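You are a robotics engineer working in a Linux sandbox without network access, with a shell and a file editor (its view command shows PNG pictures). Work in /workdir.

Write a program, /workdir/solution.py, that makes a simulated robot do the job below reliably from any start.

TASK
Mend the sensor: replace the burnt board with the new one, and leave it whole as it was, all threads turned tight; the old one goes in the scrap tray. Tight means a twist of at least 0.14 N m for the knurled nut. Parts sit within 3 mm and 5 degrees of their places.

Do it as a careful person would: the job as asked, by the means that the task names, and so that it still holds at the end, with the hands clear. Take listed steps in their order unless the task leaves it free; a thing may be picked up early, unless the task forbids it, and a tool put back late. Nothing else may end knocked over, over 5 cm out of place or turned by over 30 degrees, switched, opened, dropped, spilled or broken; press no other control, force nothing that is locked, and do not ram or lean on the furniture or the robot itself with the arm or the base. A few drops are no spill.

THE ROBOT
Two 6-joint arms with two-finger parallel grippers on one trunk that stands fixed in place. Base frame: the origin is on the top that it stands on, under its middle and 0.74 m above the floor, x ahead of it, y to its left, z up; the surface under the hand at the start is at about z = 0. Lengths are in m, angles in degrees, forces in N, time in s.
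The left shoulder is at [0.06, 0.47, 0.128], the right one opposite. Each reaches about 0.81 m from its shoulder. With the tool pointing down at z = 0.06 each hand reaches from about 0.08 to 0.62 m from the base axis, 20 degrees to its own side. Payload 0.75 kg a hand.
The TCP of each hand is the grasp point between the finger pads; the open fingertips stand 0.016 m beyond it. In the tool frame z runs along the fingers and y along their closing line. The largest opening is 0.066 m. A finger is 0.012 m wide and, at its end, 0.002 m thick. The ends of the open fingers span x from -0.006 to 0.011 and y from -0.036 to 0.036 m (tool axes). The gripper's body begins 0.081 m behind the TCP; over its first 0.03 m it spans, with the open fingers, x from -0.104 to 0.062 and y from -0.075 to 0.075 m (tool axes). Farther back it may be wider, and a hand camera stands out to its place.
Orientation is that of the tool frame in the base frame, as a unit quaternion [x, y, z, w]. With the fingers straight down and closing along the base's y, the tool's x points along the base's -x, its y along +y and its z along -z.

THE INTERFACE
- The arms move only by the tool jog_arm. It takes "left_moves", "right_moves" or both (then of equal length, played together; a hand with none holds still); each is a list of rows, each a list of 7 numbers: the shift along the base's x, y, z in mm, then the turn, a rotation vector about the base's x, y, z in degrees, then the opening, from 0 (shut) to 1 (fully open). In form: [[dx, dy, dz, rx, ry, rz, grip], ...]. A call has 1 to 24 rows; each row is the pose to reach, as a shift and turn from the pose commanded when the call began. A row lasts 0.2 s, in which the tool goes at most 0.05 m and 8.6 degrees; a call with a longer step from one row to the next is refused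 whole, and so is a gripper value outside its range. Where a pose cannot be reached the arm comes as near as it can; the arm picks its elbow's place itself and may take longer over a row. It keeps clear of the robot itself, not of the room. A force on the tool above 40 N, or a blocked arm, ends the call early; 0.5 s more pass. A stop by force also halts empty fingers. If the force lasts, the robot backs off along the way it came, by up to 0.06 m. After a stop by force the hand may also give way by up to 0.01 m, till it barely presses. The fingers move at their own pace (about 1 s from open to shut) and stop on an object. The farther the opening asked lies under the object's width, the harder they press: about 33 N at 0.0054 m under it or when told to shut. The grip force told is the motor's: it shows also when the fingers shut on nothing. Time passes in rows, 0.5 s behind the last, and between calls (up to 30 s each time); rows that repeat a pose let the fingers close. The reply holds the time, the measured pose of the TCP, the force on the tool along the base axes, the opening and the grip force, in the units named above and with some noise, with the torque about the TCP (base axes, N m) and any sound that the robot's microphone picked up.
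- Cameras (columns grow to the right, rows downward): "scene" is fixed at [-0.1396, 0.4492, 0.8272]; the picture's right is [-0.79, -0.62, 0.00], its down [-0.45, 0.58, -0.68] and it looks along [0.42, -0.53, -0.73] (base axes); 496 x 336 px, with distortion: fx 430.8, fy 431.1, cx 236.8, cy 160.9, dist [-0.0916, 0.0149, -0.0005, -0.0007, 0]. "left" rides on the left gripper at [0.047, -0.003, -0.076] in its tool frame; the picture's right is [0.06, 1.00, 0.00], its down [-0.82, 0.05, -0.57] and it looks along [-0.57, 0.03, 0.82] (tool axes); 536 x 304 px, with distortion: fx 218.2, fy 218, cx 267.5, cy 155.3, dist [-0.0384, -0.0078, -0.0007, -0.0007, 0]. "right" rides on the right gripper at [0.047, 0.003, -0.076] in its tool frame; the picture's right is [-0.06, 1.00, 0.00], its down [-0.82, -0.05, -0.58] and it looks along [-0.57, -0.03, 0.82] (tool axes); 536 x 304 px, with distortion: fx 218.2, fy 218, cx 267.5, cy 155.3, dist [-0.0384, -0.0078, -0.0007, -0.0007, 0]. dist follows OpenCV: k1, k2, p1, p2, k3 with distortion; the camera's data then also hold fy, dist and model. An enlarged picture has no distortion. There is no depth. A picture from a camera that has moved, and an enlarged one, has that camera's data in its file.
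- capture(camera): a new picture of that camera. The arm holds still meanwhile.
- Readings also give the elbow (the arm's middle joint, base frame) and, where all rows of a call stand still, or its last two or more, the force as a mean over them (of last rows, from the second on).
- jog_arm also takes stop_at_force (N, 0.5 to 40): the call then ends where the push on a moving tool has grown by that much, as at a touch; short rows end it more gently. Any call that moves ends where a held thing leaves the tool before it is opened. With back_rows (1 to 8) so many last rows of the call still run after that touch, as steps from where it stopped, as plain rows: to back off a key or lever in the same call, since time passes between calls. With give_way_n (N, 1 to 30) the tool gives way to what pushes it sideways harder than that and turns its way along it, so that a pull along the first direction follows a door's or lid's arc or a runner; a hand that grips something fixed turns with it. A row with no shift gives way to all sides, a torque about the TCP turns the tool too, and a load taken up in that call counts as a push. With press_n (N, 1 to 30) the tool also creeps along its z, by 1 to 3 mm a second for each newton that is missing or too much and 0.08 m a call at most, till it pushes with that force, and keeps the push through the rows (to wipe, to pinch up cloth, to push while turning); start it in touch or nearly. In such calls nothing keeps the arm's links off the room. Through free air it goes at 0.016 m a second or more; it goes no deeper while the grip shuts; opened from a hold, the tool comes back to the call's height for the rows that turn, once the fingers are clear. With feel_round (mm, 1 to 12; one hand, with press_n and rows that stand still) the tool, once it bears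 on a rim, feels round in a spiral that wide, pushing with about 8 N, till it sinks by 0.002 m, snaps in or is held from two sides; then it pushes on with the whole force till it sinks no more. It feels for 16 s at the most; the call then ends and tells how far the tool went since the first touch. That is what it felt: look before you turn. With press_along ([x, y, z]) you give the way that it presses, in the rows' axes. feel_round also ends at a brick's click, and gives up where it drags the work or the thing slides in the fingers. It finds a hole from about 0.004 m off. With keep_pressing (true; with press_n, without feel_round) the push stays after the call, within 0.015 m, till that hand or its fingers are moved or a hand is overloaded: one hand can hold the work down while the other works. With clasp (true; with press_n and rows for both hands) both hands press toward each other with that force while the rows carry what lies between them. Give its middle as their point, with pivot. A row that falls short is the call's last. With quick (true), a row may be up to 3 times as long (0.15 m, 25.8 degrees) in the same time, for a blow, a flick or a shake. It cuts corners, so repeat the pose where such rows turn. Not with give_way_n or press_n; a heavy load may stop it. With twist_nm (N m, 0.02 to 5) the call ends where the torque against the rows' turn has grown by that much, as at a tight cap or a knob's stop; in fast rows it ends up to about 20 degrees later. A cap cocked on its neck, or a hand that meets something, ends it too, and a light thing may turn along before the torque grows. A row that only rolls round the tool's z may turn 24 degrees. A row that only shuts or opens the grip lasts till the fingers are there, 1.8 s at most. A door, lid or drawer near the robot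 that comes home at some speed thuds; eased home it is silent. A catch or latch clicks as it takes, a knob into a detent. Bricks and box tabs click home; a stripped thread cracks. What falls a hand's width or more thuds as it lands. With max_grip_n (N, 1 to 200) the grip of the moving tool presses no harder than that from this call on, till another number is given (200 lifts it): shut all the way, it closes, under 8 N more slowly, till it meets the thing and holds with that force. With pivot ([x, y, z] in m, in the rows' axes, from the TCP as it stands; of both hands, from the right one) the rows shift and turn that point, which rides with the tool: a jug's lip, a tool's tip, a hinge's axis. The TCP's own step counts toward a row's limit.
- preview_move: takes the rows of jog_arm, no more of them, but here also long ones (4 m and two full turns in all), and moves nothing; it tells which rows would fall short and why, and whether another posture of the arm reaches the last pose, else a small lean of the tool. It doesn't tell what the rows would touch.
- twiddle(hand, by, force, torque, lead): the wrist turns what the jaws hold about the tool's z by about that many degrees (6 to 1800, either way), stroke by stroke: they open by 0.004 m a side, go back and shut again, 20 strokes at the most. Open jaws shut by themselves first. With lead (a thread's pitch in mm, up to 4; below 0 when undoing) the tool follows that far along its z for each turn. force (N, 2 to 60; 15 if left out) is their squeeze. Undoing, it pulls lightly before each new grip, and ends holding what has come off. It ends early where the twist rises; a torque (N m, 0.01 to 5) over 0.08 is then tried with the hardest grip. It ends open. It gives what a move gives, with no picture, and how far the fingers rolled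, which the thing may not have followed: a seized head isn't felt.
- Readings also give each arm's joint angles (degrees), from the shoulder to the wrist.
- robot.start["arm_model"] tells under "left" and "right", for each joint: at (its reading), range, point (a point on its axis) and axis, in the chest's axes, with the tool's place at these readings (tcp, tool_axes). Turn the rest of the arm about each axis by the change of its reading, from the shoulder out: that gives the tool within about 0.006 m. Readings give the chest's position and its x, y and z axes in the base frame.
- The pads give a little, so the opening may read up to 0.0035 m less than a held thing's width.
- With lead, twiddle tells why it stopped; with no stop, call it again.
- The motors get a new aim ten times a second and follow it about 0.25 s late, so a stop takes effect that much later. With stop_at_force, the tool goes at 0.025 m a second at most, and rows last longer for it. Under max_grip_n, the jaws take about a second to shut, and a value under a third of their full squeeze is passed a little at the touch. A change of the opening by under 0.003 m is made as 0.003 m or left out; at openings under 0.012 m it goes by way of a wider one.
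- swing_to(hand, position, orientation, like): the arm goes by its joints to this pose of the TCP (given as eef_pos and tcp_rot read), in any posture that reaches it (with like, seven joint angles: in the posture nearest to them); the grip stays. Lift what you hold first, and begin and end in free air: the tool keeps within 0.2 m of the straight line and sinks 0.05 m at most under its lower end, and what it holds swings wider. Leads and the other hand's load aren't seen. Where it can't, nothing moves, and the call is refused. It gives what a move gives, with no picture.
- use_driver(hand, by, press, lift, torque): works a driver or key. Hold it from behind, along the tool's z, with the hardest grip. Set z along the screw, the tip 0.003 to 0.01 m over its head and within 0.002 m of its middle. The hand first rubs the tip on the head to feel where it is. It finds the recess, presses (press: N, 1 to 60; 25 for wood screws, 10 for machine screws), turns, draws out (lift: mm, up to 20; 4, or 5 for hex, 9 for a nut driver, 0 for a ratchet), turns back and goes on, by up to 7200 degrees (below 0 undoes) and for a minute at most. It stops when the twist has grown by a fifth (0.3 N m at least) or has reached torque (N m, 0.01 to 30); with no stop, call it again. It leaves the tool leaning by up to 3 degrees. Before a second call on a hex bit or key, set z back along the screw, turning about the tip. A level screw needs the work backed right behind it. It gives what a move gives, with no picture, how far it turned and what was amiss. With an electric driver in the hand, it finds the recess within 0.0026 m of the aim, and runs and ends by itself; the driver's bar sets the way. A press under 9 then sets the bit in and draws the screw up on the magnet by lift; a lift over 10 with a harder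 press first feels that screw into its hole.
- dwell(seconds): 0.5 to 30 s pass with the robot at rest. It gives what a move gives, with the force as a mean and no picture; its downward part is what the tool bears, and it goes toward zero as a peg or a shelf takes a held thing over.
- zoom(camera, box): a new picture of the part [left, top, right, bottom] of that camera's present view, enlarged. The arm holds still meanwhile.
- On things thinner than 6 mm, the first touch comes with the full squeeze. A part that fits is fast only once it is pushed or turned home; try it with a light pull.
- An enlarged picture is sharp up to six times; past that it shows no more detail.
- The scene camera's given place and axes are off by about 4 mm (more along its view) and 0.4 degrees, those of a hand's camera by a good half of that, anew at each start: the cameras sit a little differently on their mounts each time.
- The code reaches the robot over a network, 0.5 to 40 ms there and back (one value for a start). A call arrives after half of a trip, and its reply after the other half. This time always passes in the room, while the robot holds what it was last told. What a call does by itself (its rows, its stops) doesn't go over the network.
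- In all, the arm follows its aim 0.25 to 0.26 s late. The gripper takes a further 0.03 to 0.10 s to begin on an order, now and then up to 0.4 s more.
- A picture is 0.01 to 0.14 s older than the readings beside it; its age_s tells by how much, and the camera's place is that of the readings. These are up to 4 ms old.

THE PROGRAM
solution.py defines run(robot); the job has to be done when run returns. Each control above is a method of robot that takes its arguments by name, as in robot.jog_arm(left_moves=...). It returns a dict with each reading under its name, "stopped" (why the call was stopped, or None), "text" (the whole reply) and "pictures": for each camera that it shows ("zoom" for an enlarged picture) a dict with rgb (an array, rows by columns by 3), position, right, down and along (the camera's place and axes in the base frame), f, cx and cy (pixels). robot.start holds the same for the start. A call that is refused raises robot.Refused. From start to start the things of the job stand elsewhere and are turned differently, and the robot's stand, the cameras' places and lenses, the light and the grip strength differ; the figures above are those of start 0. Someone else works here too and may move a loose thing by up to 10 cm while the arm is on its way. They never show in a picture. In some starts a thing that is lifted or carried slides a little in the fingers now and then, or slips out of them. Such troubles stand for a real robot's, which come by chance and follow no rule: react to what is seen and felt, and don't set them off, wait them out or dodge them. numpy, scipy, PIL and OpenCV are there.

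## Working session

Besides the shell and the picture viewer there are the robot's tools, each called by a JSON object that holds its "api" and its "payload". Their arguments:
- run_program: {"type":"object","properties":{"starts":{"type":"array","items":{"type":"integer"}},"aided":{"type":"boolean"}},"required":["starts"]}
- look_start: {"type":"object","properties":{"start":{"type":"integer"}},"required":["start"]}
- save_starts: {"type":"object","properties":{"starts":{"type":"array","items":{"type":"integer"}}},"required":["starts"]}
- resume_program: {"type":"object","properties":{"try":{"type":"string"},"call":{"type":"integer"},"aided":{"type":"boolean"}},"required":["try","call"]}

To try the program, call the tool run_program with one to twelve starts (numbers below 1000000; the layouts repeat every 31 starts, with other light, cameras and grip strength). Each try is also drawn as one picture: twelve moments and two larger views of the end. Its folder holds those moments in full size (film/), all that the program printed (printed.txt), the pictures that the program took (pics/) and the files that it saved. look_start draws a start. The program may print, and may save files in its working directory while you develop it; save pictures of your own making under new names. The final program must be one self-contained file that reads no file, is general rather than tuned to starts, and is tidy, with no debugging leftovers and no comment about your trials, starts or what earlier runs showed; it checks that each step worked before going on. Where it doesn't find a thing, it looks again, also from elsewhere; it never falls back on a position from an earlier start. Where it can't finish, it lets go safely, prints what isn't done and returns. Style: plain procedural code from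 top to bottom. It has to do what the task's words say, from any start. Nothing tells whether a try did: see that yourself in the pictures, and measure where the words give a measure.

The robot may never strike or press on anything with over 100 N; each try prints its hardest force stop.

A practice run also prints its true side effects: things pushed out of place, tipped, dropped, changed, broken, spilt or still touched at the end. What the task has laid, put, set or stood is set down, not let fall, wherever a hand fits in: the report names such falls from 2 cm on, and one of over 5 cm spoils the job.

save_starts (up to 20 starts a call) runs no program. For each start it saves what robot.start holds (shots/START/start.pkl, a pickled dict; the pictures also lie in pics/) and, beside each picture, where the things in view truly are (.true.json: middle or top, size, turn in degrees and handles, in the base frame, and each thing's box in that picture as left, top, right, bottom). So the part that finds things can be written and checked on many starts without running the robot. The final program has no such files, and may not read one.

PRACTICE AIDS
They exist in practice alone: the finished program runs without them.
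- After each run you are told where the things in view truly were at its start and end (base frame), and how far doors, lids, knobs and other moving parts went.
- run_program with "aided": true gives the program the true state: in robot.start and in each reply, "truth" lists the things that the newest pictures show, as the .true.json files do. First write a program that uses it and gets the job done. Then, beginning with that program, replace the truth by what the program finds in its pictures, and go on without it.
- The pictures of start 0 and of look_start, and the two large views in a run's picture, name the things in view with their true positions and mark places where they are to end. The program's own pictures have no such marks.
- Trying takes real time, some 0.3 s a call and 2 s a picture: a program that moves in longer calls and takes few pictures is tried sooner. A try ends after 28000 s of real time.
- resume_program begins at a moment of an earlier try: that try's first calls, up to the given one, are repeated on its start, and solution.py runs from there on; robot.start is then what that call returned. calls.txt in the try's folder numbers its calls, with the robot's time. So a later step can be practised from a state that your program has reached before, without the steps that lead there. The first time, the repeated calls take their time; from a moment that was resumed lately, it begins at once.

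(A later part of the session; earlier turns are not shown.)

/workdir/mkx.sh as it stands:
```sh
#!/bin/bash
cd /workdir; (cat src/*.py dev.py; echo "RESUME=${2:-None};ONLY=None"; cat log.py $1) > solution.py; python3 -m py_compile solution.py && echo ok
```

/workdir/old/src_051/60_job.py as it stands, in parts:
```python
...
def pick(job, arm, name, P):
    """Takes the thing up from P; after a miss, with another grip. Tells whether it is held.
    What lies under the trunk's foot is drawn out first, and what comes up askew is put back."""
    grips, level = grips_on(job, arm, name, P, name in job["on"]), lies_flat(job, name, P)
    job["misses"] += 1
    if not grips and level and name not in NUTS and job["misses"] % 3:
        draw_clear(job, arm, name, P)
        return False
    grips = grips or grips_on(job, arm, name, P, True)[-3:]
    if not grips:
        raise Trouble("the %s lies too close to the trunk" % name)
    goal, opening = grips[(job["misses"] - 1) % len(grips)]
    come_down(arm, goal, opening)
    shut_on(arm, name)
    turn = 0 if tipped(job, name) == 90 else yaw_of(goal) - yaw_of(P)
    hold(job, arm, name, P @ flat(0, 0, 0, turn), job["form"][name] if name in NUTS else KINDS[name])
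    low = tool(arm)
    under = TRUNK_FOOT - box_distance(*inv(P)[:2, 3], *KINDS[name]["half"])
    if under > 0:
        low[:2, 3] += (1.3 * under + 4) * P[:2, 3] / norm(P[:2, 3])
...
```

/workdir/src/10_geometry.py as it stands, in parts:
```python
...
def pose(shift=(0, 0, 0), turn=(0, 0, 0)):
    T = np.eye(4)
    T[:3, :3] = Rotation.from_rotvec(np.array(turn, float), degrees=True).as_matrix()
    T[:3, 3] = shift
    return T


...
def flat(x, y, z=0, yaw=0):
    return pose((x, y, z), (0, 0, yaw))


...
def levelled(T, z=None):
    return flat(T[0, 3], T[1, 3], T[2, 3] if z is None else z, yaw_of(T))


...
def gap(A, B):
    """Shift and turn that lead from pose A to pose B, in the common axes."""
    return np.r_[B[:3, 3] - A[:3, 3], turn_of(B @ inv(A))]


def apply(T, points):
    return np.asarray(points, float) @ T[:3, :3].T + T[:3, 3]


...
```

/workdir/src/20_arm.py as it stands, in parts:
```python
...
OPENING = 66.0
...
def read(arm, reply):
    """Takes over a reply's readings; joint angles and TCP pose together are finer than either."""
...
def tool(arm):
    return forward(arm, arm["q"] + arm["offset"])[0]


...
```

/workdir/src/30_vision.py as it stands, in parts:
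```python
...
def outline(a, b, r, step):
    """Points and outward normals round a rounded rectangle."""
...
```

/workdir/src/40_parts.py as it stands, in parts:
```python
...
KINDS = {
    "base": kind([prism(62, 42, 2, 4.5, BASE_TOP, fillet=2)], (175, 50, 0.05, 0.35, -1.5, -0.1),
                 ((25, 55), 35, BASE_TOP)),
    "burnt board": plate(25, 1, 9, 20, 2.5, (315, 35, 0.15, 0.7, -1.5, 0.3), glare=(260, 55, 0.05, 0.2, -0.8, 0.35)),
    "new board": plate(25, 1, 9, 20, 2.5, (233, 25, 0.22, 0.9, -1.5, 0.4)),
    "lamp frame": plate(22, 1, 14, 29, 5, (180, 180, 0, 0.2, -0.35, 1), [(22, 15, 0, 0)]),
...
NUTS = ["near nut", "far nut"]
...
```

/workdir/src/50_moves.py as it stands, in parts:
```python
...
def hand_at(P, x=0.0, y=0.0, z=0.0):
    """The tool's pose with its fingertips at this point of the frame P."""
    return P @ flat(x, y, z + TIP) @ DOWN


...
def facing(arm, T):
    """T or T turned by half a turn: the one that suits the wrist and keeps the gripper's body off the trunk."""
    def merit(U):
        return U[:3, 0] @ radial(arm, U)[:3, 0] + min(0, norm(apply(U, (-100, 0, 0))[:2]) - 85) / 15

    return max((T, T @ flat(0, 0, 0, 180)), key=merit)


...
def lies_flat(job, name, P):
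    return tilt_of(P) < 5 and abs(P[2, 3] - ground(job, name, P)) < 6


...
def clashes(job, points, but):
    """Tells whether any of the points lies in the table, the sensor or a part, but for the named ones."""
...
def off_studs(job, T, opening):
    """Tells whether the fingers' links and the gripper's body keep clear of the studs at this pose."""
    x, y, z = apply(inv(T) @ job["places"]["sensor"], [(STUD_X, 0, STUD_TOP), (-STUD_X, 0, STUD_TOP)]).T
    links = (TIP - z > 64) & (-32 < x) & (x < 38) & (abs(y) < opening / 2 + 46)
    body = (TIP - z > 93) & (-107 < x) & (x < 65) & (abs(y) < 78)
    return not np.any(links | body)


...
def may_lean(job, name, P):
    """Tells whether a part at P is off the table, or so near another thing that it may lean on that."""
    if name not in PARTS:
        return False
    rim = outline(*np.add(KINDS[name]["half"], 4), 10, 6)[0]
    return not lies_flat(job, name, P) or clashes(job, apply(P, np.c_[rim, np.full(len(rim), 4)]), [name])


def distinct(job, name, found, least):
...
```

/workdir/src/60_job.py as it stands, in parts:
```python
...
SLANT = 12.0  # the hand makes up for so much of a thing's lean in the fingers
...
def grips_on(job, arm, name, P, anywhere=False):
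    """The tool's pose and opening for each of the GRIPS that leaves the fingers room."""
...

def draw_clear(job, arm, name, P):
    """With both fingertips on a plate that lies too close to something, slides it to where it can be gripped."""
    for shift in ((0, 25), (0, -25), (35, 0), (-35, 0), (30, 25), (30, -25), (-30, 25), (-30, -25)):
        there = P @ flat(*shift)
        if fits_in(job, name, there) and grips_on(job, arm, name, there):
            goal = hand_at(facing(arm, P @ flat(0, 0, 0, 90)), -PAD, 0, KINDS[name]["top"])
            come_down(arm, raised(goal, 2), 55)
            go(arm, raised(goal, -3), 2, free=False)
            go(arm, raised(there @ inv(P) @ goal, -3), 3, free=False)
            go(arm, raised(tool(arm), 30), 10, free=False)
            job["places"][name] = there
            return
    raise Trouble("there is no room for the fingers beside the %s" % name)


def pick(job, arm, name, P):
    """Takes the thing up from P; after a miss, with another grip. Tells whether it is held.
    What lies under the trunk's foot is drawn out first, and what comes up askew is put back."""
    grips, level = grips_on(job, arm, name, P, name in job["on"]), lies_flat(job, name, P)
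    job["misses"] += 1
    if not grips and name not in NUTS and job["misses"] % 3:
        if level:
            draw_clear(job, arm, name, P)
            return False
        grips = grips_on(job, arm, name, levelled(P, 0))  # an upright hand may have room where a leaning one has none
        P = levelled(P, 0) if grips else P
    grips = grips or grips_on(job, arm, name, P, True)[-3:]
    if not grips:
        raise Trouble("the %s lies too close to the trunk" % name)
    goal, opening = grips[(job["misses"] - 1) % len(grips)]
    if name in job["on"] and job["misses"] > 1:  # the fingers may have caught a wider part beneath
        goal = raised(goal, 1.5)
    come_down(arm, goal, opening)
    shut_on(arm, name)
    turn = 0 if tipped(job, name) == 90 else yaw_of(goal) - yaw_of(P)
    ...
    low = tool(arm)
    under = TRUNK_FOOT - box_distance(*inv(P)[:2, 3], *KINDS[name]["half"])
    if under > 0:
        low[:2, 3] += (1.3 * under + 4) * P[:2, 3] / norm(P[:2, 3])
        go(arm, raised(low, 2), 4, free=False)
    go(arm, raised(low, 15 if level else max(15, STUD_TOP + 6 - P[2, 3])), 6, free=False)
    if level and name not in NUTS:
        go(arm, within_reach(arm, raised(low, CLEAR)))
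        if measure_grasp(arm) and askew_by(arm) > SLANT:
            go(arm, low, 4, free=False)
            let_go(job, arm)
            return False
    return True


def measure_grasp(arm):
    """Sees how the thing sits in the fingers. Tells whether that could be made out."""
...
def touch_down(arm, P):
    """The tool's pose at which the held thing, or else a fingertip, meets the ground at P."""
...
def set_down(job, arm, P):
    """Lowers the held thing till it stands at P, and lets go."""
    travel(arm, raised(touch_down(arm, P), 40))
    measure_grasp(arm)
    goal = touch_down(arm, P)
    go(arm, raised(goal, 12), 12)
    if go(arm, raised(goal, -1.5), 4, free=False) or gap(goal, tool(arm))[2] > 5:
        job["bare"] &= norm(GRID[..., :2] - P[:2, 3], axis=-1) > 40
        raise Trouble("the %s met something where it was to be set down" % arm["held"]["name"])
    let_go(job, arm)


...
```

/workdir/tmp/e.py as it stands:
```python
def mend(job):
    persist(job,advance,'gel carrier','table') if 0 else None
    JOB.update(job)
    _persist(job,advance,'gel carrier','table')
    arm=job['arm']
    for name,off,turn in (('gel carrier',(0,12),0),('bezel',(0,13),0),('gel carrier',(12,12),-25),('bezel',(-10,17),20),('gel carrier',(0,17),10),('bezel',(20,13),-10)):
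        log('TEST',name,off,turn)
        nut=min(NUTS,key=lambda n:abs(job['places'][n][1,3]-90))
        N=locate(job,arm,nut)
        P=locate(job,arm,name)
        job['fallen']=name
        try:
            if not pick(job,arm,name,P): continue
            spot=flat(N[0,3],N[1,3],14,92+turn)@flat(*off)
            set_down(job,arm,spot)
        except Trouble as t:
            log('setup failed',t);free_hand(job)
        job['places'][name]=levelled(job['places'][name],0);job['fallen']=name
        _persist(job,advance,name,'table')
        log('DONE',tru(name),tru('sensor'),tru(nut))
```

```bash
cd /workdir && python3 - <<'E'
def sub(p,a,b):
    s=open(p).read();assert s.count(a)==1,(p,a);open(p,'w').write(s.replace(a,b))
p='src/60_job.py'
sub(p,'''        grips = grips_on(job, arm, name, levelled(P, 0))  # an upright hand may have room where a leaning one has none
        P = levelled(P, 0) if grips else P
''','''        grips = grips_on(job, arm, name, righted(name, P))  # a hand that leans less than the plate may have room
        P = righted(name, P) if grips else P
''')
sub(p,'''def draw_clear(job, arm, name, P):''','''def righted(name, P):
    """A leaning plate's pose, turned toward level about its lower long edge by as much as a grip squares it."""
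    lean = np.degrees(np.arcsin(P[2, 1]))
    edge = flat(0, -np.copysign(KINDS[name]["half"][1], lean))
    return P @ edge @ pose(turn=(-np.clip(lean, -SLANT, SLANT), 0, 0)) @ inv(edge)


def draw_clear(job, arm, name, P):''')
sub(p,'''    measure_grasp(arm)
    goal = touch_down(arm, P)
''','''    leeway = 5 if measure_grasp(arm) else 18  # what can't be made out in the fingers may hang lower
    goal = touch_down(arm, P)
''')
sub(p,'or gap(goal, tool(arm))[2] > 5:\n        job["bare"]','or gap(goal, tool(arm))[2] > leeway:\n        job["bare"]')
E
./mkx.sh tmp/e.py "'051_start2814/job4_292.pkl'"
```

```text
ok
```

{"api": "resume_program", "payload": {"try": "051_start2814", "call": 292, "aided": true}}

```text
start 2814: the program ran to its end; ended at 881 s after 458 calls; force stops 1, the hardest at 50 N; side effects: none; picture: runs/055_start2814/film.png
truly, at the start (base frame, m): sensor base middle [0.16, 0.079, 0.041], turned -118.0 degrees; board middle [0.287, 0.242, 0.008], turned -98.0 degrees; lamp frame middle [0.16, 0.079, 0.036], turned -118.0 degrees; acrylic window middle [0.16, 0.079, 0.047], turned -118.0 degrees; gel carrier middle [0.16, 0.079, 0.06], turned -118.0 degrees; sensor bezel middle [0.16, 0.079, 0.063], turned -118.0 degrees; knurled nut middle [0.178, 0.113, 0.073], turned -118.0 degrees; knurled nut middle [0.142, 0.046, 0.073], turned -118.0 degrees; burnt board middle [0.16, 0.079, 0.028], turned -118.0 degrees; scrap top [0.319, -0.107, 0.004], turned -81.0 degrees; scrap tray middle [0.319, -0.107, 0.013], turned -81.0 degrees; touch sensor leaflet middle [0.552, 0.149, 0.133], turned -88.0 degrees; backdrop cloth middle [0.324, 0.508, 0.02], its own corners [[0.223, 0.583, 0.005], [0.269, 0.487, 0.001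], [0.374, 0.417, 0.001], [0.364, 0.628, 0.001]], 28% lying open
truly, at the end (base frame, m): sensor base middle [0.157, 0.083, 0.041], turned -113.0 degrees; board middle [0.287, 0.242, 0.008], turned -98.0 degrees; lamp frame middle [0.157, 0.083, 0.036], turned -113.0 degrees; acrylic window middle [0.156, 0.084, 0.047], turned -113.0 degrees; gel carrier middle [0.336, 0.342, 0.01], turned -24.0 degrees; sensor bezel middle [0.354, 0.054, 0.004], turned -55.0 degrees; knurled nut middle [0.1, 0.182, 0.007], turned -158.0 degrees; knurled nut middle [0.271, 0.097, 0.007], turned -163.0 degrees; burnt board middle [0.157, 0.083, 0.028], turned -113.0 degrees; scrap top [0.319, -0.107, 0.004], turned -81.0 degrees; backdrop cloth middle [0.324, 0.508, 0.02], its own corners [[0.223, 0.583, 0.005], [0.269, 0.487, 0.001], [0.374, 0.417, 0.001], [0.364, 0.628, 0.001]], 28% lying open
Trying again: the fingers did not get the gel carrier
Trying again: the fingers met something on their way down
Trying again: the fingers met something on their way down
Trying again: the gel carrier slipped from the fingers
The sensor is mended, both nuts are tight and the burnt board is in the scrap tray.
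```

```bash
cd /workdir; grep -E "TEST|DONE|PRINT|askew|shut|down|grasp|setup|drew|Trace|Error" runs/055_start2814/log.txt | cut -c1-150
```

```text
[5 385]   down (148.5 76.5 70.2) open 66
[13 393]   shut gel carrier (147.9 74.2 71.1) F(0.0 0.4 0.7) Tz0.01 w42.9 
[18 400]   grasp True (3.6 0.0 -19.1 0.1 -0.2 0.0) [(349, 113, 42, -51.0, 0)] [(160, 79, 0, -118.0, 0)]
[25 408] TEST gel carrier (0, 12) 0
[34 415]   down (340.7 107.6 17.1) open 66
[42 424]   shut gel carrier (341.1 105.6 16.5) F(0.9 -1.4 0.4) Tz-0.02 w42.9 
[45 426]   grasp True (4.6 0.0 -18.2 0.0 -0.7 -0.1) [(349, 110, 99, -52.0, 0)] [(160, 79, 0, -118.0, 0)]
[48 429]   grasp True (4.7 0.0 -18.2 -0.1 -0.8 -0.1) [(270, 94, 58, -87.0, 0)] [(160, 79, 0, -118.0, 0)]
[58 439]   down (252.7 87.5 20.9) open 66
[67 448] PRINT Trying again: the fingers did not get the gel carrier
[80 461]  askew gel carrier (245.0 90.6 9.5 -26.0 0.0) [(251, 93, 0, -91.0, 26)]
[84 464]  askew gel carrier (245.1 90.9 9.3 -26.0 0.1) [(251, 93, 0, -91.0, 26)]
[85 464]   down (237.7 111.1 25.9) open 55
[91 470] PRINT Trying again: the fingers met something on their way down
[105 484]  askew gel carrier (245.2 90.8 9.7 -26.1 0.0) [(251, 93, 0, -91.0, 26)]
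[106 484]   down (236.3 67.1 26.3) open 55
[112 490] PRINT Trying again: the fingers met something on their way down
[126 503]  askew gel carrier (244.9 90.6 9.4 -26.0 -0.0) [(251, 93, 0, -91.0, 26)]
[127 503]   down (241.2 66.7 23.0) open 55
[137 512]   shut gel carrier (241.6 66.1 22.6) F(1.4 -3.0 0.1) Tz0.03 w43.5 
[142 520]   grasp True (22.7 -0.0 -14.6 -0.5 -0.8 1.6) [(347, 112, 43, -49.0, 12)] [(157, 83, 0, -113.0, 0)]
[150 529] DONE [(347, 111, 0, -53.0, 0)] [(157, 83, 0, -113.0, 0)] [(100, 182, 0, -158.0, 0), (271, 93, 0, -157.0, 0)]
[150 529] TEST bezel (0, 13) 0
[159 537]   down (152.1 237.7 19.3) open 66
[167 545]   shut bezel (152.2 239.7 19.1) F(2.0 -2.9 0.6) Tz0.03 w49.0 
[168 547] setup failed the bezel slipped from the fingers
[176 554]   down (154.2 237.7 19.2) open 66
[185 563]   shut bezel (154.3 238.6 19.6) F(-0.7 0.1 3.5) Tz0.00 w49.0 
[188 565]   grasp True (0.7 -0.0 -19.0 -0.2 0.5 -0.2) [(162, 237, 101, -68.0, 0)] [(157, 83, 0, -113.0, 0)]
[191 569]   grasp True (0.7 0.0 -19.0 -0.3 0.6 -0.1) [(292, 22, 43, -3.0, 0)] [(157, 83, 0, -113.0, 0)]
[198 577] DONE [(291, 22, 0, -3.0, 0)] [(157, 83, 0, -113.0, 0)] [(100, 182, 0, -158.0, 0), (271, 93, 0, -157.0, 0)]
[198 577] TEST gel carrier (12, 12) -25
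[207 586]   down (338.7 106.9 16.8) open 66
[216 595]   shut gel carrier (338.8 108.0 16.7) F(2.3 -2.8 0.6) Tz0.03 w42.9 
[219 598]   grasp True (1.4 0.0 -18.2 0.2 -0.4 -0.0) [(347, 111, 101, -53.0, 0)] [(157, 83, 0, -113.0, 0)]
[222 602]   grasp True (1.5 0.0 -18.2 0.2 -0.5 -0.0) [(264, 111, 56, -112.0, 0)] [(157, 83, 0, -113.0, 0)]
[232 611]   down (257.3 127.1 16.2) open 55
[237 616]   shut gel carrier (258.6 126.1 16.3) F(1.1 -2.9 0.8) Tz0.00 w41.2 
[239 620] PRINT Trying again: the gel carrier slipped from the fingers
[250 628]  askew gel carrier None [(300, 99, 0, -111.0, 21)]
[256 636]  askew gel carrier (287.4 98.1 7.5 21.8 -0.1) [(300, 99, 0, -111.0, 21)]
[257 636]   down (293.0 93.7 24.7) open 53
[263 642]   shut gel carrier (292.7 94.6 23.9) F(5.2 -4.3 -0.9) Tz-0.06 w42.9 
[268 652]   grasp True (1.3 -0.0 -18.8 -0.8 -0.0 -0.1) [(335, 343, 40, -25.0, 1)] [(157, 83, 0, -113.0, 0)]
[275 660] DONE [(337, 342, 0, -25.0, 0)] [(157, 83, 0, -113.0, 0)] [(100, 182, 0, -158.0, 0), (271, 97, 0, -160.0, 0)]
[275 660] TEST bezel (-10, 17) 20
[284 670]   down (282.1 20.1 17.0) open 66
[288 675]   shut bezel (283.5 19.8 16.1) F(2.7 -4.8 1.2) Tz0.02 w49.0 
[291 678]   grasp True (4.3 -0.0 -17.6 -0.4 -0.5 -0.1) [(293, 20, 98, -3.0, 0)] [(157, 83, 0, -113.0, 0)]
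[295 683]   grasp True (4.3 0.0 -17.6 -0.0 -0.6 -0.1) [(259, 83, 57, -67.0, 0)] [(157, 83, 0, -113.0, 0)]
[304 692]  askew bezel (251.4 81.2 7.1 -18.9 0.5) [(260, 83, 0, -66.0, 19)]
[305 692]   down (246.8 77.3 24.1) open 66
[315 702]   shut bezel (248.8 76.6 24.5) F(-2.3 4.9 2.5) Tz-0.07 w49.0 
[320 709]   grasp True (2.6 0.1 -17.9 0.2 -1.1 -0.8) [(340, 112, 45, -51.0, 0)] [(157, 83, 0, -113.0, 0)]
[327 717] DONE [(339, 113, 0, -52.0, 0)] [(157, 83, 0, -113.0, 0)] [(100, 182, 0, -158.0, 0), (271, 97, 0, -160.0, 0)]
[327 717] TEST gel carrier (0, 17) 10
[336 726]   down (333.5 339.8 17.5) open 66
[342 733]   shut gel carrier (332.8 340.7 17.8) F(3.5 -1.5 -0.3) Tz0.04 w42.9 
[345 735]   grasp True (1.1 0.1 -19.1 0.5 -0.7 -0.0) [(339, 340, 103, -25.0, 0)] [(157, 83, 0, -113.0, 0)]
[348 739]   grasp True (1.1 0.0 -19.1 0.4 -0.6 -0.0) [(254, 95, 56, -77.0, 0)] [(157, 83, 0, -113.0, 0)]
[357 748]  askew gel carrier (243.4 89.5 8.8 -24.0 -0.0) [(249, 90, 0, -75.0, 24)]
[358 748]   down (242.1 64.4 25.7) open 55
[369 759]   shut gel carrier (241.7 66.1 25.7) F(0.2 -3.2 1.1) Tz-0.07 w42.9 
[374 768]   grasp True (22.7 0.3 -18.1 0.1 0.0 0.9) [(332, 343, 41, -24.0, 0)] [(157, 83, 0, -113.0, 0)]
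[382 776] DONE [(336, 342, 0, -24.0, 0)] [(157, 83, 0, -113.0, 0)] [(100, 182, 0, -158.0, 0), (272, 98, 0, -161.0, 0)]
[382 776] TEST bezel (20, 13) -10
[395 788]   down (381.9 163.5 15.6) open 66
[399 793]   shut bezel (383.0 163.6 15.2) F(0.3 -0.2 0.1) Tz0.02 w49.0 
[402 796]   grasp True (2.9 0.0 -17.8 0.2 -0.2 -0.1) [(392, 166, 100, -47.0, 0)] [(157, 83, 0, -113.0, 0)]
[405 799]   grasp True (2.9 0.0 -17.8 0.3 -0.4 -0.1) [(261, 119, 57, -97.0, 0)] [(157, 83, 0, -113.0, 0)]
[436 853]  askew bezel (253.4 116.3 8.2 -7.4 9.4) [(262, 119, 0, -100.0, 11)]
[437 853]   down (251.3 117.7 26.1) open 66
[444 860]   shut bezel (251.0 117.5 25.8) F(3.8 -6.2 0.8) Tz0.01 w49.0 
[449 868]   grasp True (1.3 0.0 -17.2 0.3 -1.5 0.4) [(353, 52, 43, -56.0, 2)] [(157, 83, 0, -113.0, 0)]
[456 876] DONE [(354, 54, 0, -55.0, 0)] [(157, 83, 0, -113.0, 0)] [(100, 182, 0, -158.0, 0), (271, 97, 0, -163.0, 0)]
[456 876] PRINT The sensor is mended, both nuts are tight and the burnt board is in the scrap tray.
```

```bash
cd /workdir && python3 - <<'E'
def sub(p,a,b):
    s=open(p).read();assert s.count(a)==1,(p,a);open(p,'w').write(s.replace(a,b))
p='src/60_job.py'
sub(p,'''    if not grips and name not in NUTS and job["misses"] % 3:
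        if level:
            draw_clear(job, arm, name, P)
            return False
        grips = grips_on(job, arm, name, righted(name, P))  # a hand that leans less than the plate may have room
        P = righted(name, P) if grips else P
''','''    if not grips and level and name not in NUTS and job["misses"] % 3:
        draw_clear(job, arm, name, P)
        return False
    if not grips and not off_studs(job, hand_at(facing(arm, P)), OPENING):  # the hand has to lean less than the plate
        P = righted(name, P)
        grips = grips_on(job, arm, name, P)
''')
sub('src/50_moves.py','''    rim = outline(*np.add(KINDS[name]["half"], 4), 10, 6)[0]
    return not lies_flat(job, name, P) or clashes(job, apply(P, np.c_[rim, np.full(len(rim), 4)]), [name])
''','''    rim = outline(*np.add(KINDS[name]["half"], 4), 10, 6)[0]
    rings = np.vstack([rim, rim * (0.7, 0.35)])
    return not lies_flat(job, name, P) or clashes(job, apply(P, np.c_[rings, np.full(len(rings), 4)]), [name])
''')
sub('tmp/e.py',"(('gel carrier',(0,12),0),('bezel',(0,13),0),('gel carrier',(12,12),-25),('bezel',(-10,17),20),('gel carrier',(0,17),10),('bezel',(20,13),-10))",
"(('gel carrier',(0,12),0),('bezel',(0,15),-15),('gel carrier',(0,14),-28),('gel carrier',(-8,13),-10),('bezel',(5,14),-30))")
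E
./mkx.sh tmp/e.py "'051_start2814/job4_292.pkl'"
```

```text
ok
```

{"api": "resume_program", "payload": {"try": "051_start2814", "call": 292, "aided": true}}

```text
start 2814: the program ran to its end; ended at 708 s after 305 calls; force stops 0; side effects: none; picture: runs/056_start2814/film.png
truly, at the start (base frame, m): sensor base middle [0.16, 0.079, 0.041], turned -118.0 degrees; board middle [0.287, 0.242, 0.008], turned -98.0 degrees; lamp frame middle [0.16, 0.079, 0.036], turned -118.0 degrees; acrylic window middle [0.16, 0.079, 0.047], turned -118.0 degrees; gel carrier middle [0.16, 0.079, 0.06], turned -118.0 degrees; sensor bezel middle [0.16, 0.079, 0.063], turned -118.0 degrees; knurled nut middle [0.178, 0.113, 0.073], turned -118.0 degrees; knurled nut middle [0.142, 0.046, 0.073], turned -118.0 degrees; burnt board middle [0.16, 0.079, 0.028], turned -118.0 degrees; scrap top [0.319, -0.107, 0.004], turned -81.0 degrees; scrap tray middle [0.319, -0.107, 0.013], turned -81.0 degrees; touch sensor leaflet middle [0.552, 0.149, 0.133], turned -88.0 degrees; backdrop cloth middle [0.324, 0.508, 0.02], its own corners [[0.223, 0.583, 0.005], [0.269, 0.487, 0.001], [0.374, 0.417, 0.001], [0.364, 0.628, 0.001]], 28% lying open
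truly, at the end (base frame, m): sensor base middle [0.16, 0.079, 0.041], turned -118.0 degrees; board middle [0.287, 0.242, 0.008], turned -98.0 degrees; lamp frame middle [0.16, 0.079, 0.036], turned -118.0 degrees; acrylic window middle [0.16, 0.079, 0.047], turned -118.0 degrees; gel carrier middle [0.368, 0.082, 0.01], turned -67.0 degrees; sensor bezel middle [0.282, 0.022, 0.004], turned -4.0 degrees; knurled nut middle [0.1, 0.182, 0.007], turned -158.0 degrees; knurled nut middle [0.287, 0.095, 0.007], turned -155.0 degrees; burnt board middle [0.16, 0.079, 0.028], turned -118.0 degrees; scrap top [0.319, -0.107, 0.004], turned -81.0 degrees; backdrop cloth middle [0.324, 0.508, 0.02], its own corners [[0.223, 0.583, 0.005], [0.269, 0.487, 0.001], [0.374, 0.417, 0.001], [0.364, 0.628, 0.001]], 28% lying open
The sensor is mended, both nuts are tight and the burnt board is in the scrap tray.
```

```bash
cd /workdir; grep -E "TEST|DONE|PRINT|askew|shut|setup|drew|Trace|Error" runs/056_start2814/log.txt | cut -c1-150
```

```text
[11 392]   shut gel carrier (148.0 74.6 68.9) F(0.2 -1.6 1.4) Tz0.03 w42.9 
[23 407] TEST gel carrier (0, 12) 0
[38 421]   shut gel carrier (343.2 110.7 15.9) F(-1.8 2.0 -0.6) Tz-0.01 w42.9 
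[53 436]  askew gel carrier (254.5 89.8 8.9 -24.7 -0.1) [(260, 91, 0, -86.0, 25)]
[64 446]   shut gel carrier (256.8 66.6 22.5) F(-0.5 -3.0 2.2) Tz-0.01 w43.5 
[77 462] DONE [(346, 93, 0, -69.0, 0)] [(160, 79, 0, -118.0, 0)] [(100, 182, 0, -158.0, 0), (287, 95, 0, -155.0, 0)]
[77 462] TEST bezel (0, 15) -15
[90 476]   shut bezel (152.2 238.0 19.3) F(1.3 -3.6 0.6) Tz0.08 w49.0 
[105 491]  askew bezel (266.2 95.9 7.1 -19.5 0.2) [(275, 98, 0, -102.0, 19)]
[113 498]   shut bezel (264.3 94.0 20.3) F(0.8 -1.1 -0.9) Tz0.05 w49.3 
[125 514] DONE [(158, 241, 0, -67.0, 0)] [(160, 79, 0, -118.0, 0)] [(100, 182, 0, -158.0, 0), (287, 95, 0, -155.0, 0)]
[125 514] TEST gel carrier (0, 14) -28
[142 530]   shut gel carrier (336.0 87.8 17.6) F(4.4 -5.1 3.0) Tz-0.07 w42.9 
[157 546]  askew gel carrier (257.9 99.6 8.5 -23.0 -0.0) [(264, 103, 0, -109.0, 23)]
[168 556]   shut gel carrier (253.8 97.2 24.3) F(-3.0 4.1 14.6) Tz-0.57 w43.2 
[180 571] DONE [(337, 43, 0, -117.0, 0)] [(160, 79, 0, -118.0, 0)] [(100, 182, 0, -158.0, 0), (288, 95, 0, -155.0, 0)]
[180 571] TEST gel carrier (-8, 13) -10
[199 591]   shut gel carrier (326.0 38.5 16.7) F(0.3 0.5 0.0) Tz0.02 w42.9 
[214 606]  askew gel carrier (259.1 89.2 8.3 -23.5 0.1) [(265, 91, 0, -91.0, 24)]
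[220 612]   shut gel carrier (258.9 86.5 23.8) F(1.8 -1.4 -0.4) Tz0.02 w43.2 
[232 628] DONE [(368, 82, 0, -67.0, 0)] [(160, 79, 0, -118.0, 0)] [(100, 182, 0, -158.0, 0), (287, 95, 0, -155.0, 0)]
[232 628] TEST bezel (5, 14) -30
[248 643]   shut bezel (151.1 237.5 19.3) F(2.4 -4.6 -0.2) Tz0.01 w49.0 
[263 658]  askew bezel (269.2 100.7 7.2 -19.4 -0.1) [(278, 103, 0, -119.0, 19)]
[269 664]   shut bezel (267.0 98.6 21.2) F(-2.0 3.0 0.6) Tz-0.04 w49.3 
[283 682]  askew bezel (151.9 239.8 1.4 0.0 0.0) [(159, 241, 0, -66.0, 0)]
[290 689]   shut bezel (152.7 237.9 18.8) F(0.5 0.9 -0.8) Tz-0.02 w49.0 
[303 703] DONE [(282, 22, 0, -4.0, 0)] [(160, 79, 0, -118.0, 0)] [(100, 182, 0, -158.0, 0), (287, 95, 0, -155.0, 0)]
[303 703] PRINT The sensor is mended, both nuts are tight and the burnt board is in the scrap tray.
```

```bash
cd /workdir && ls && ls src old && wc -l src/*.py && cat mk.sh && md5sum old/solution_049_clean.py
```

```text
__pycache__
a1.py
a10.py
a11.py
a12.py
a13.py
a14.py
a15.py
a2.py
a3.py
a4.py
a5.py
a6.py
a7.py
a8.py
a9.py
dev.py
e1.py
e2.py
e3.py
e4.py
e5.py
e6.py
e7.py
e8.py
e9.py
exp1.py
exp2.py
exp3.py
exp4.py
exp5.py
exp6.py
explib.py
kin.py
lib.py
log.py
m.png
mk.sh
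mkx.sh
mont.py
old
pics
replay.py
rr.py
runs
shots
solution.py
src
start0
state_at.py
t1.py
t10.py
t11.py
t12.py
t13.py
t14.py
t15.py
t16.py
t17.py
t18.py
t19.py
t2.py
t20.py
t21.py
t22.py
t23.py
t24.py
t25.py
t26.py
t27.py
t28.py
t29.py
t3.py
t30.py
t31.py
t32.py
t33.py
t34.py
t35.py
t36.py
t37.py
t4.py
t5.py
t6.py
t7.py
t8.py
t9.py
tmp
tr.pkl
v1.py
v10.py
v11.py
v12.py
v13.py
v14.py
v2.py
v3.py
v4.py
v5.py
v6.py
v7.py
v8.py
v9.py
vis0.py
vis1.py
old:
solution_049_clean.py
src_016
src_021
src_022
src_035
src_036
src_037
src_040
src_042
src_045
src_048
src_049
src_051

src:
10_geometry.py
20_arm.py
30_vision.py
40_parts.py
50_moves.py
60_job.py
90_run.py
   84 src/10_geometry.py
  232 src/20_arm.py
  307 src/30_vision.py
  202 src/40_parts.py
  409 src/50_moves.py
  506 src/60_job.py
    8 src/90_run.py
 1748 total
#!/bin/bash
# usage: mk.sh [RESUME] [ONLY]
cd /workdir; (cat src/*.py dev.py; echo "RESUME=${1:-None};ONLY=${2:-None}"; cat log.py) > solution.py; python3 -m py_compile solution.py && echo ok
489aa4e20497893bd303179d04b4afb8  old/solution_049_clean.py
```

```bash
cd /workdir && for f in src/*.py; do b=$(basename $f); diff -u old/src_049/$b $f; done
```

```text
--- old/src_049/50_moves.py	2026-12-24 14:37:04.166603266 +0000
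+++ src/50_moves.py	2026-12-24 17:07:35.193179574 +0000
@@ -148,10 +148,18 @@
     return not clashes(job, apply(P, points), [name] if name in NUTS else [name] + NUTS)
 
 
+def off_studs(job, T, opening):
+    """Tells whether the fingers' links and the gripper's body keep clear of the studs at this pose."""
+    x, y, z = apply(inv(T) @ job["places"]["sensor"], [(STUD_X, 0, STUD_TOP), (-STUD_X, 0, STUD_TOP)]).T
+    links = (TIP - z > 64) & (-32 < x) & (x < 38) & (abs(y) < opening / 2 + 46)
+    body = (TIP - z > 93) & (-107 < x) & (x < 65) & (abs(y) < 78)
+    return not np.any(links | body)
+
+
 def room_for_fingers(job, T, opening, name):
     points = [(x, side * (opening / 2 + 2 + 0.45 * up), TIP - up)
-              for x in (-5, 12) for side in (1, -1) for up in (0, 8, 15)]
-    return not clashes(job, apply(T, points), [name])
+              for x in (-5, 12) for side in (1, -1) for up in (0, 8, 15, 35, 55)]
+    return off_studs(job, T, opening) and not clashes(job, apply(T, points), [name])
 
 
 def may_lean(job, name, P):
@@ -159,7 +167,8 @@
     if name not in PARTS:
         return False
     rim = outline(*np.add(KINDS[name]["half"], 4), 10, 6)[0]
-    return not lies_flat(job, name, P) or clashes(job, apply(P, np.c_[rim, np.full(len(rim), 4)]), [name])
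+    rings = np.vstack([rim, rim * (0.7, 0.35)])
+    return not lies_flat(job, name, P) or clashes(job, apply(P, np.c_[rings, np.full(len(rings), 4)]), [name])
 
 
 def distinct(job, name, found, least):
@@ -345,7 +354,7 @@
         if 110 < view[0, 3] < 390:
             travel(arm, within_reach(arm, view))
             found = fit(take(arm, corners(P, thing, 10)), P, thing, (2, 2, 1.5, 0.8, 0.8, 1.5))
-            if found["score"] > 0.52 and norm(gap(P, stood(found))[:2]) < (4.5 if name == "sensor" else 12):
+            if found["score"] > 0.52 and norm(gap(P, stood(found))[:2]) < (7 if name == "sensor" else 12):
                 return
     raise Trouble("the %s no longer stands where it did" % name)
 
--- old/src_049/60_job.py	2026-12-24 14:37:04.166632626 +0000
+++ src/60_job.py	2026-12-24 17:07:35.192159105 +0000
@@ -3,6 +3,8 @@
 GRIP = 30.0  # N
 TRUNK_FOOT = 62.0  # its radius
 GRIPS = [(22, 0, 0), (9, 0, 0), (11, 22, 60), (11, -22, -60)]  # spare opening; place along a plate; turn about a nut
+AIMS = [(0, 0), (0, 0), (1.2, 0), (-1.2, 0), (0, 1.2), (0, -1.2),  # beside the seat, for each go at the studs
+        (1.4, 1.4), (-1.4, -1.4), (1.4, -1.4), (-1.4, 1.4)]
 PAD = 2.0  # the middle of the finger pads on the tool's x
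 SLANT = 12.0  # the hand makes up for so much of a thing's lean in the fingers
 LEAN = 38.0  # of the hand when it turns a nut over
@@ -58,6 +60,13 @@
     return grips
 
 
+def righted(name, P):
+    """A leaning plate's pose, turned toward level about its lower long edge by as much as a grip squares it."""
+    lean = np.degrees(np.arcsin(P[2, 1]))
+    edge = flat(0, -np.copysign(KINDS[name]["half"][1], lean))
+    return P @ edge @ pose(turn=(-np.clip(lean, -SLANT, SLANT), 0, 0)) @ inv(edge)
+
+
 def draw_clear(job, arm, name, P):
     """With both fingertips on a plate that lies too close to something, slides it to where it can be gripped."""
     for shift in ((0, 25), (0, -25), (35, 0), (-35, 0), (30, 25), (30, -25), (-30, 25), (-30, -25)):
@@ -81,10 +90,15 @@
     if not grips and level and name not in NUTS and job["misses"] % 3:
         draw_clear(job, arm, name, P)
         return False
+    if not grips and not off_studs(job, hand_at(facing(arm, P)), OPENING):  # the hand has to lean less than the plate
+        P = righted(name, P)
+        grips = grips_on(job, arm, name, P)
     grips = grips or grips_on(job, arm, name, P, True)[-3:]
     if not grips:
         raise Trouble("the %s lies too close to the trunk" % name)
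     goal, opening = grips[(job["misses"] - 1) % len(grips)]
+    if name in job["on"] and job["misses"] > 1:  # the fingers may have caught a wider part beneath
+        goal = raised(goal, 1.5)
     come_down(arm, goal, opening)
     shut_on(arm, name)
     turn = 0 if tipped(job, name) == 90 else yaw_of(goal) - yaw_of(P)
@@ -148,10 +162,10 @@
 def set_down(job, arm, P):
     """Lowers the held thing till it stands at P, and lets go."""
     travel(arm, raised(touch_down(arm, P), 40))
-    measure_grasp(arm)
+    leeway = 5 if measure_grasp(arm) else 18  # what can't be made out in the fingers may hang lower
     goal = touch_down(arm, P)
     go(arm, raised(goal, 12), 12)
-    if go(arm, raised(goal, -1.5), 4, free=False) or gap(goal, tool(arm))[2] > 5:
+    if go(arm, raised(goal, -1.5), 4, free=False) or gap(goal, tool(arm))[2] > leeway:
         job["bare"] &= norm(GRID[..., :2] - P[:2, 3], axis=-1) > 40
         raise Trouble("the %s met something where it was to be set down" % arm["held"]["name"])
     let_go(job, arm)
@@ -164,7 +178,7 @@
     seat = seat_of(job, name)
     seat = levelled(pose(seat[:3, 3] - job["places"]["sensor"][:3, 3]) @ facing(arm, job["places"]["sensor"]))
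     clear = STUD_TOP - KINDS[name]["seat"]
-    for dx, dy in ((0, 0), (0, 0), (1.2, 0), (-1.2, 0), (0, 1.2), (0, -1.2)):
+    for dx, dy in AIMS:
         aim = seat @ flat(dx, dy)
         travel(arm, load_to(arm, raised(aim, clear + 14)))
         if not measure_grasp(arm) or askew_by(arm) > (7 if name in NUTS else 1.5 * SLANT):
@@ -396,7 +410,7 @@
 
 def persist(job, step, name, *details):
     """Repeats a step on a thing till it tells that it is done; after a mishap it starts from what is seen."""
-    for mishaps in range(7):
+    for mishaps in range(10):
         try:
             if mishaps:
                 free_hand(job)
```

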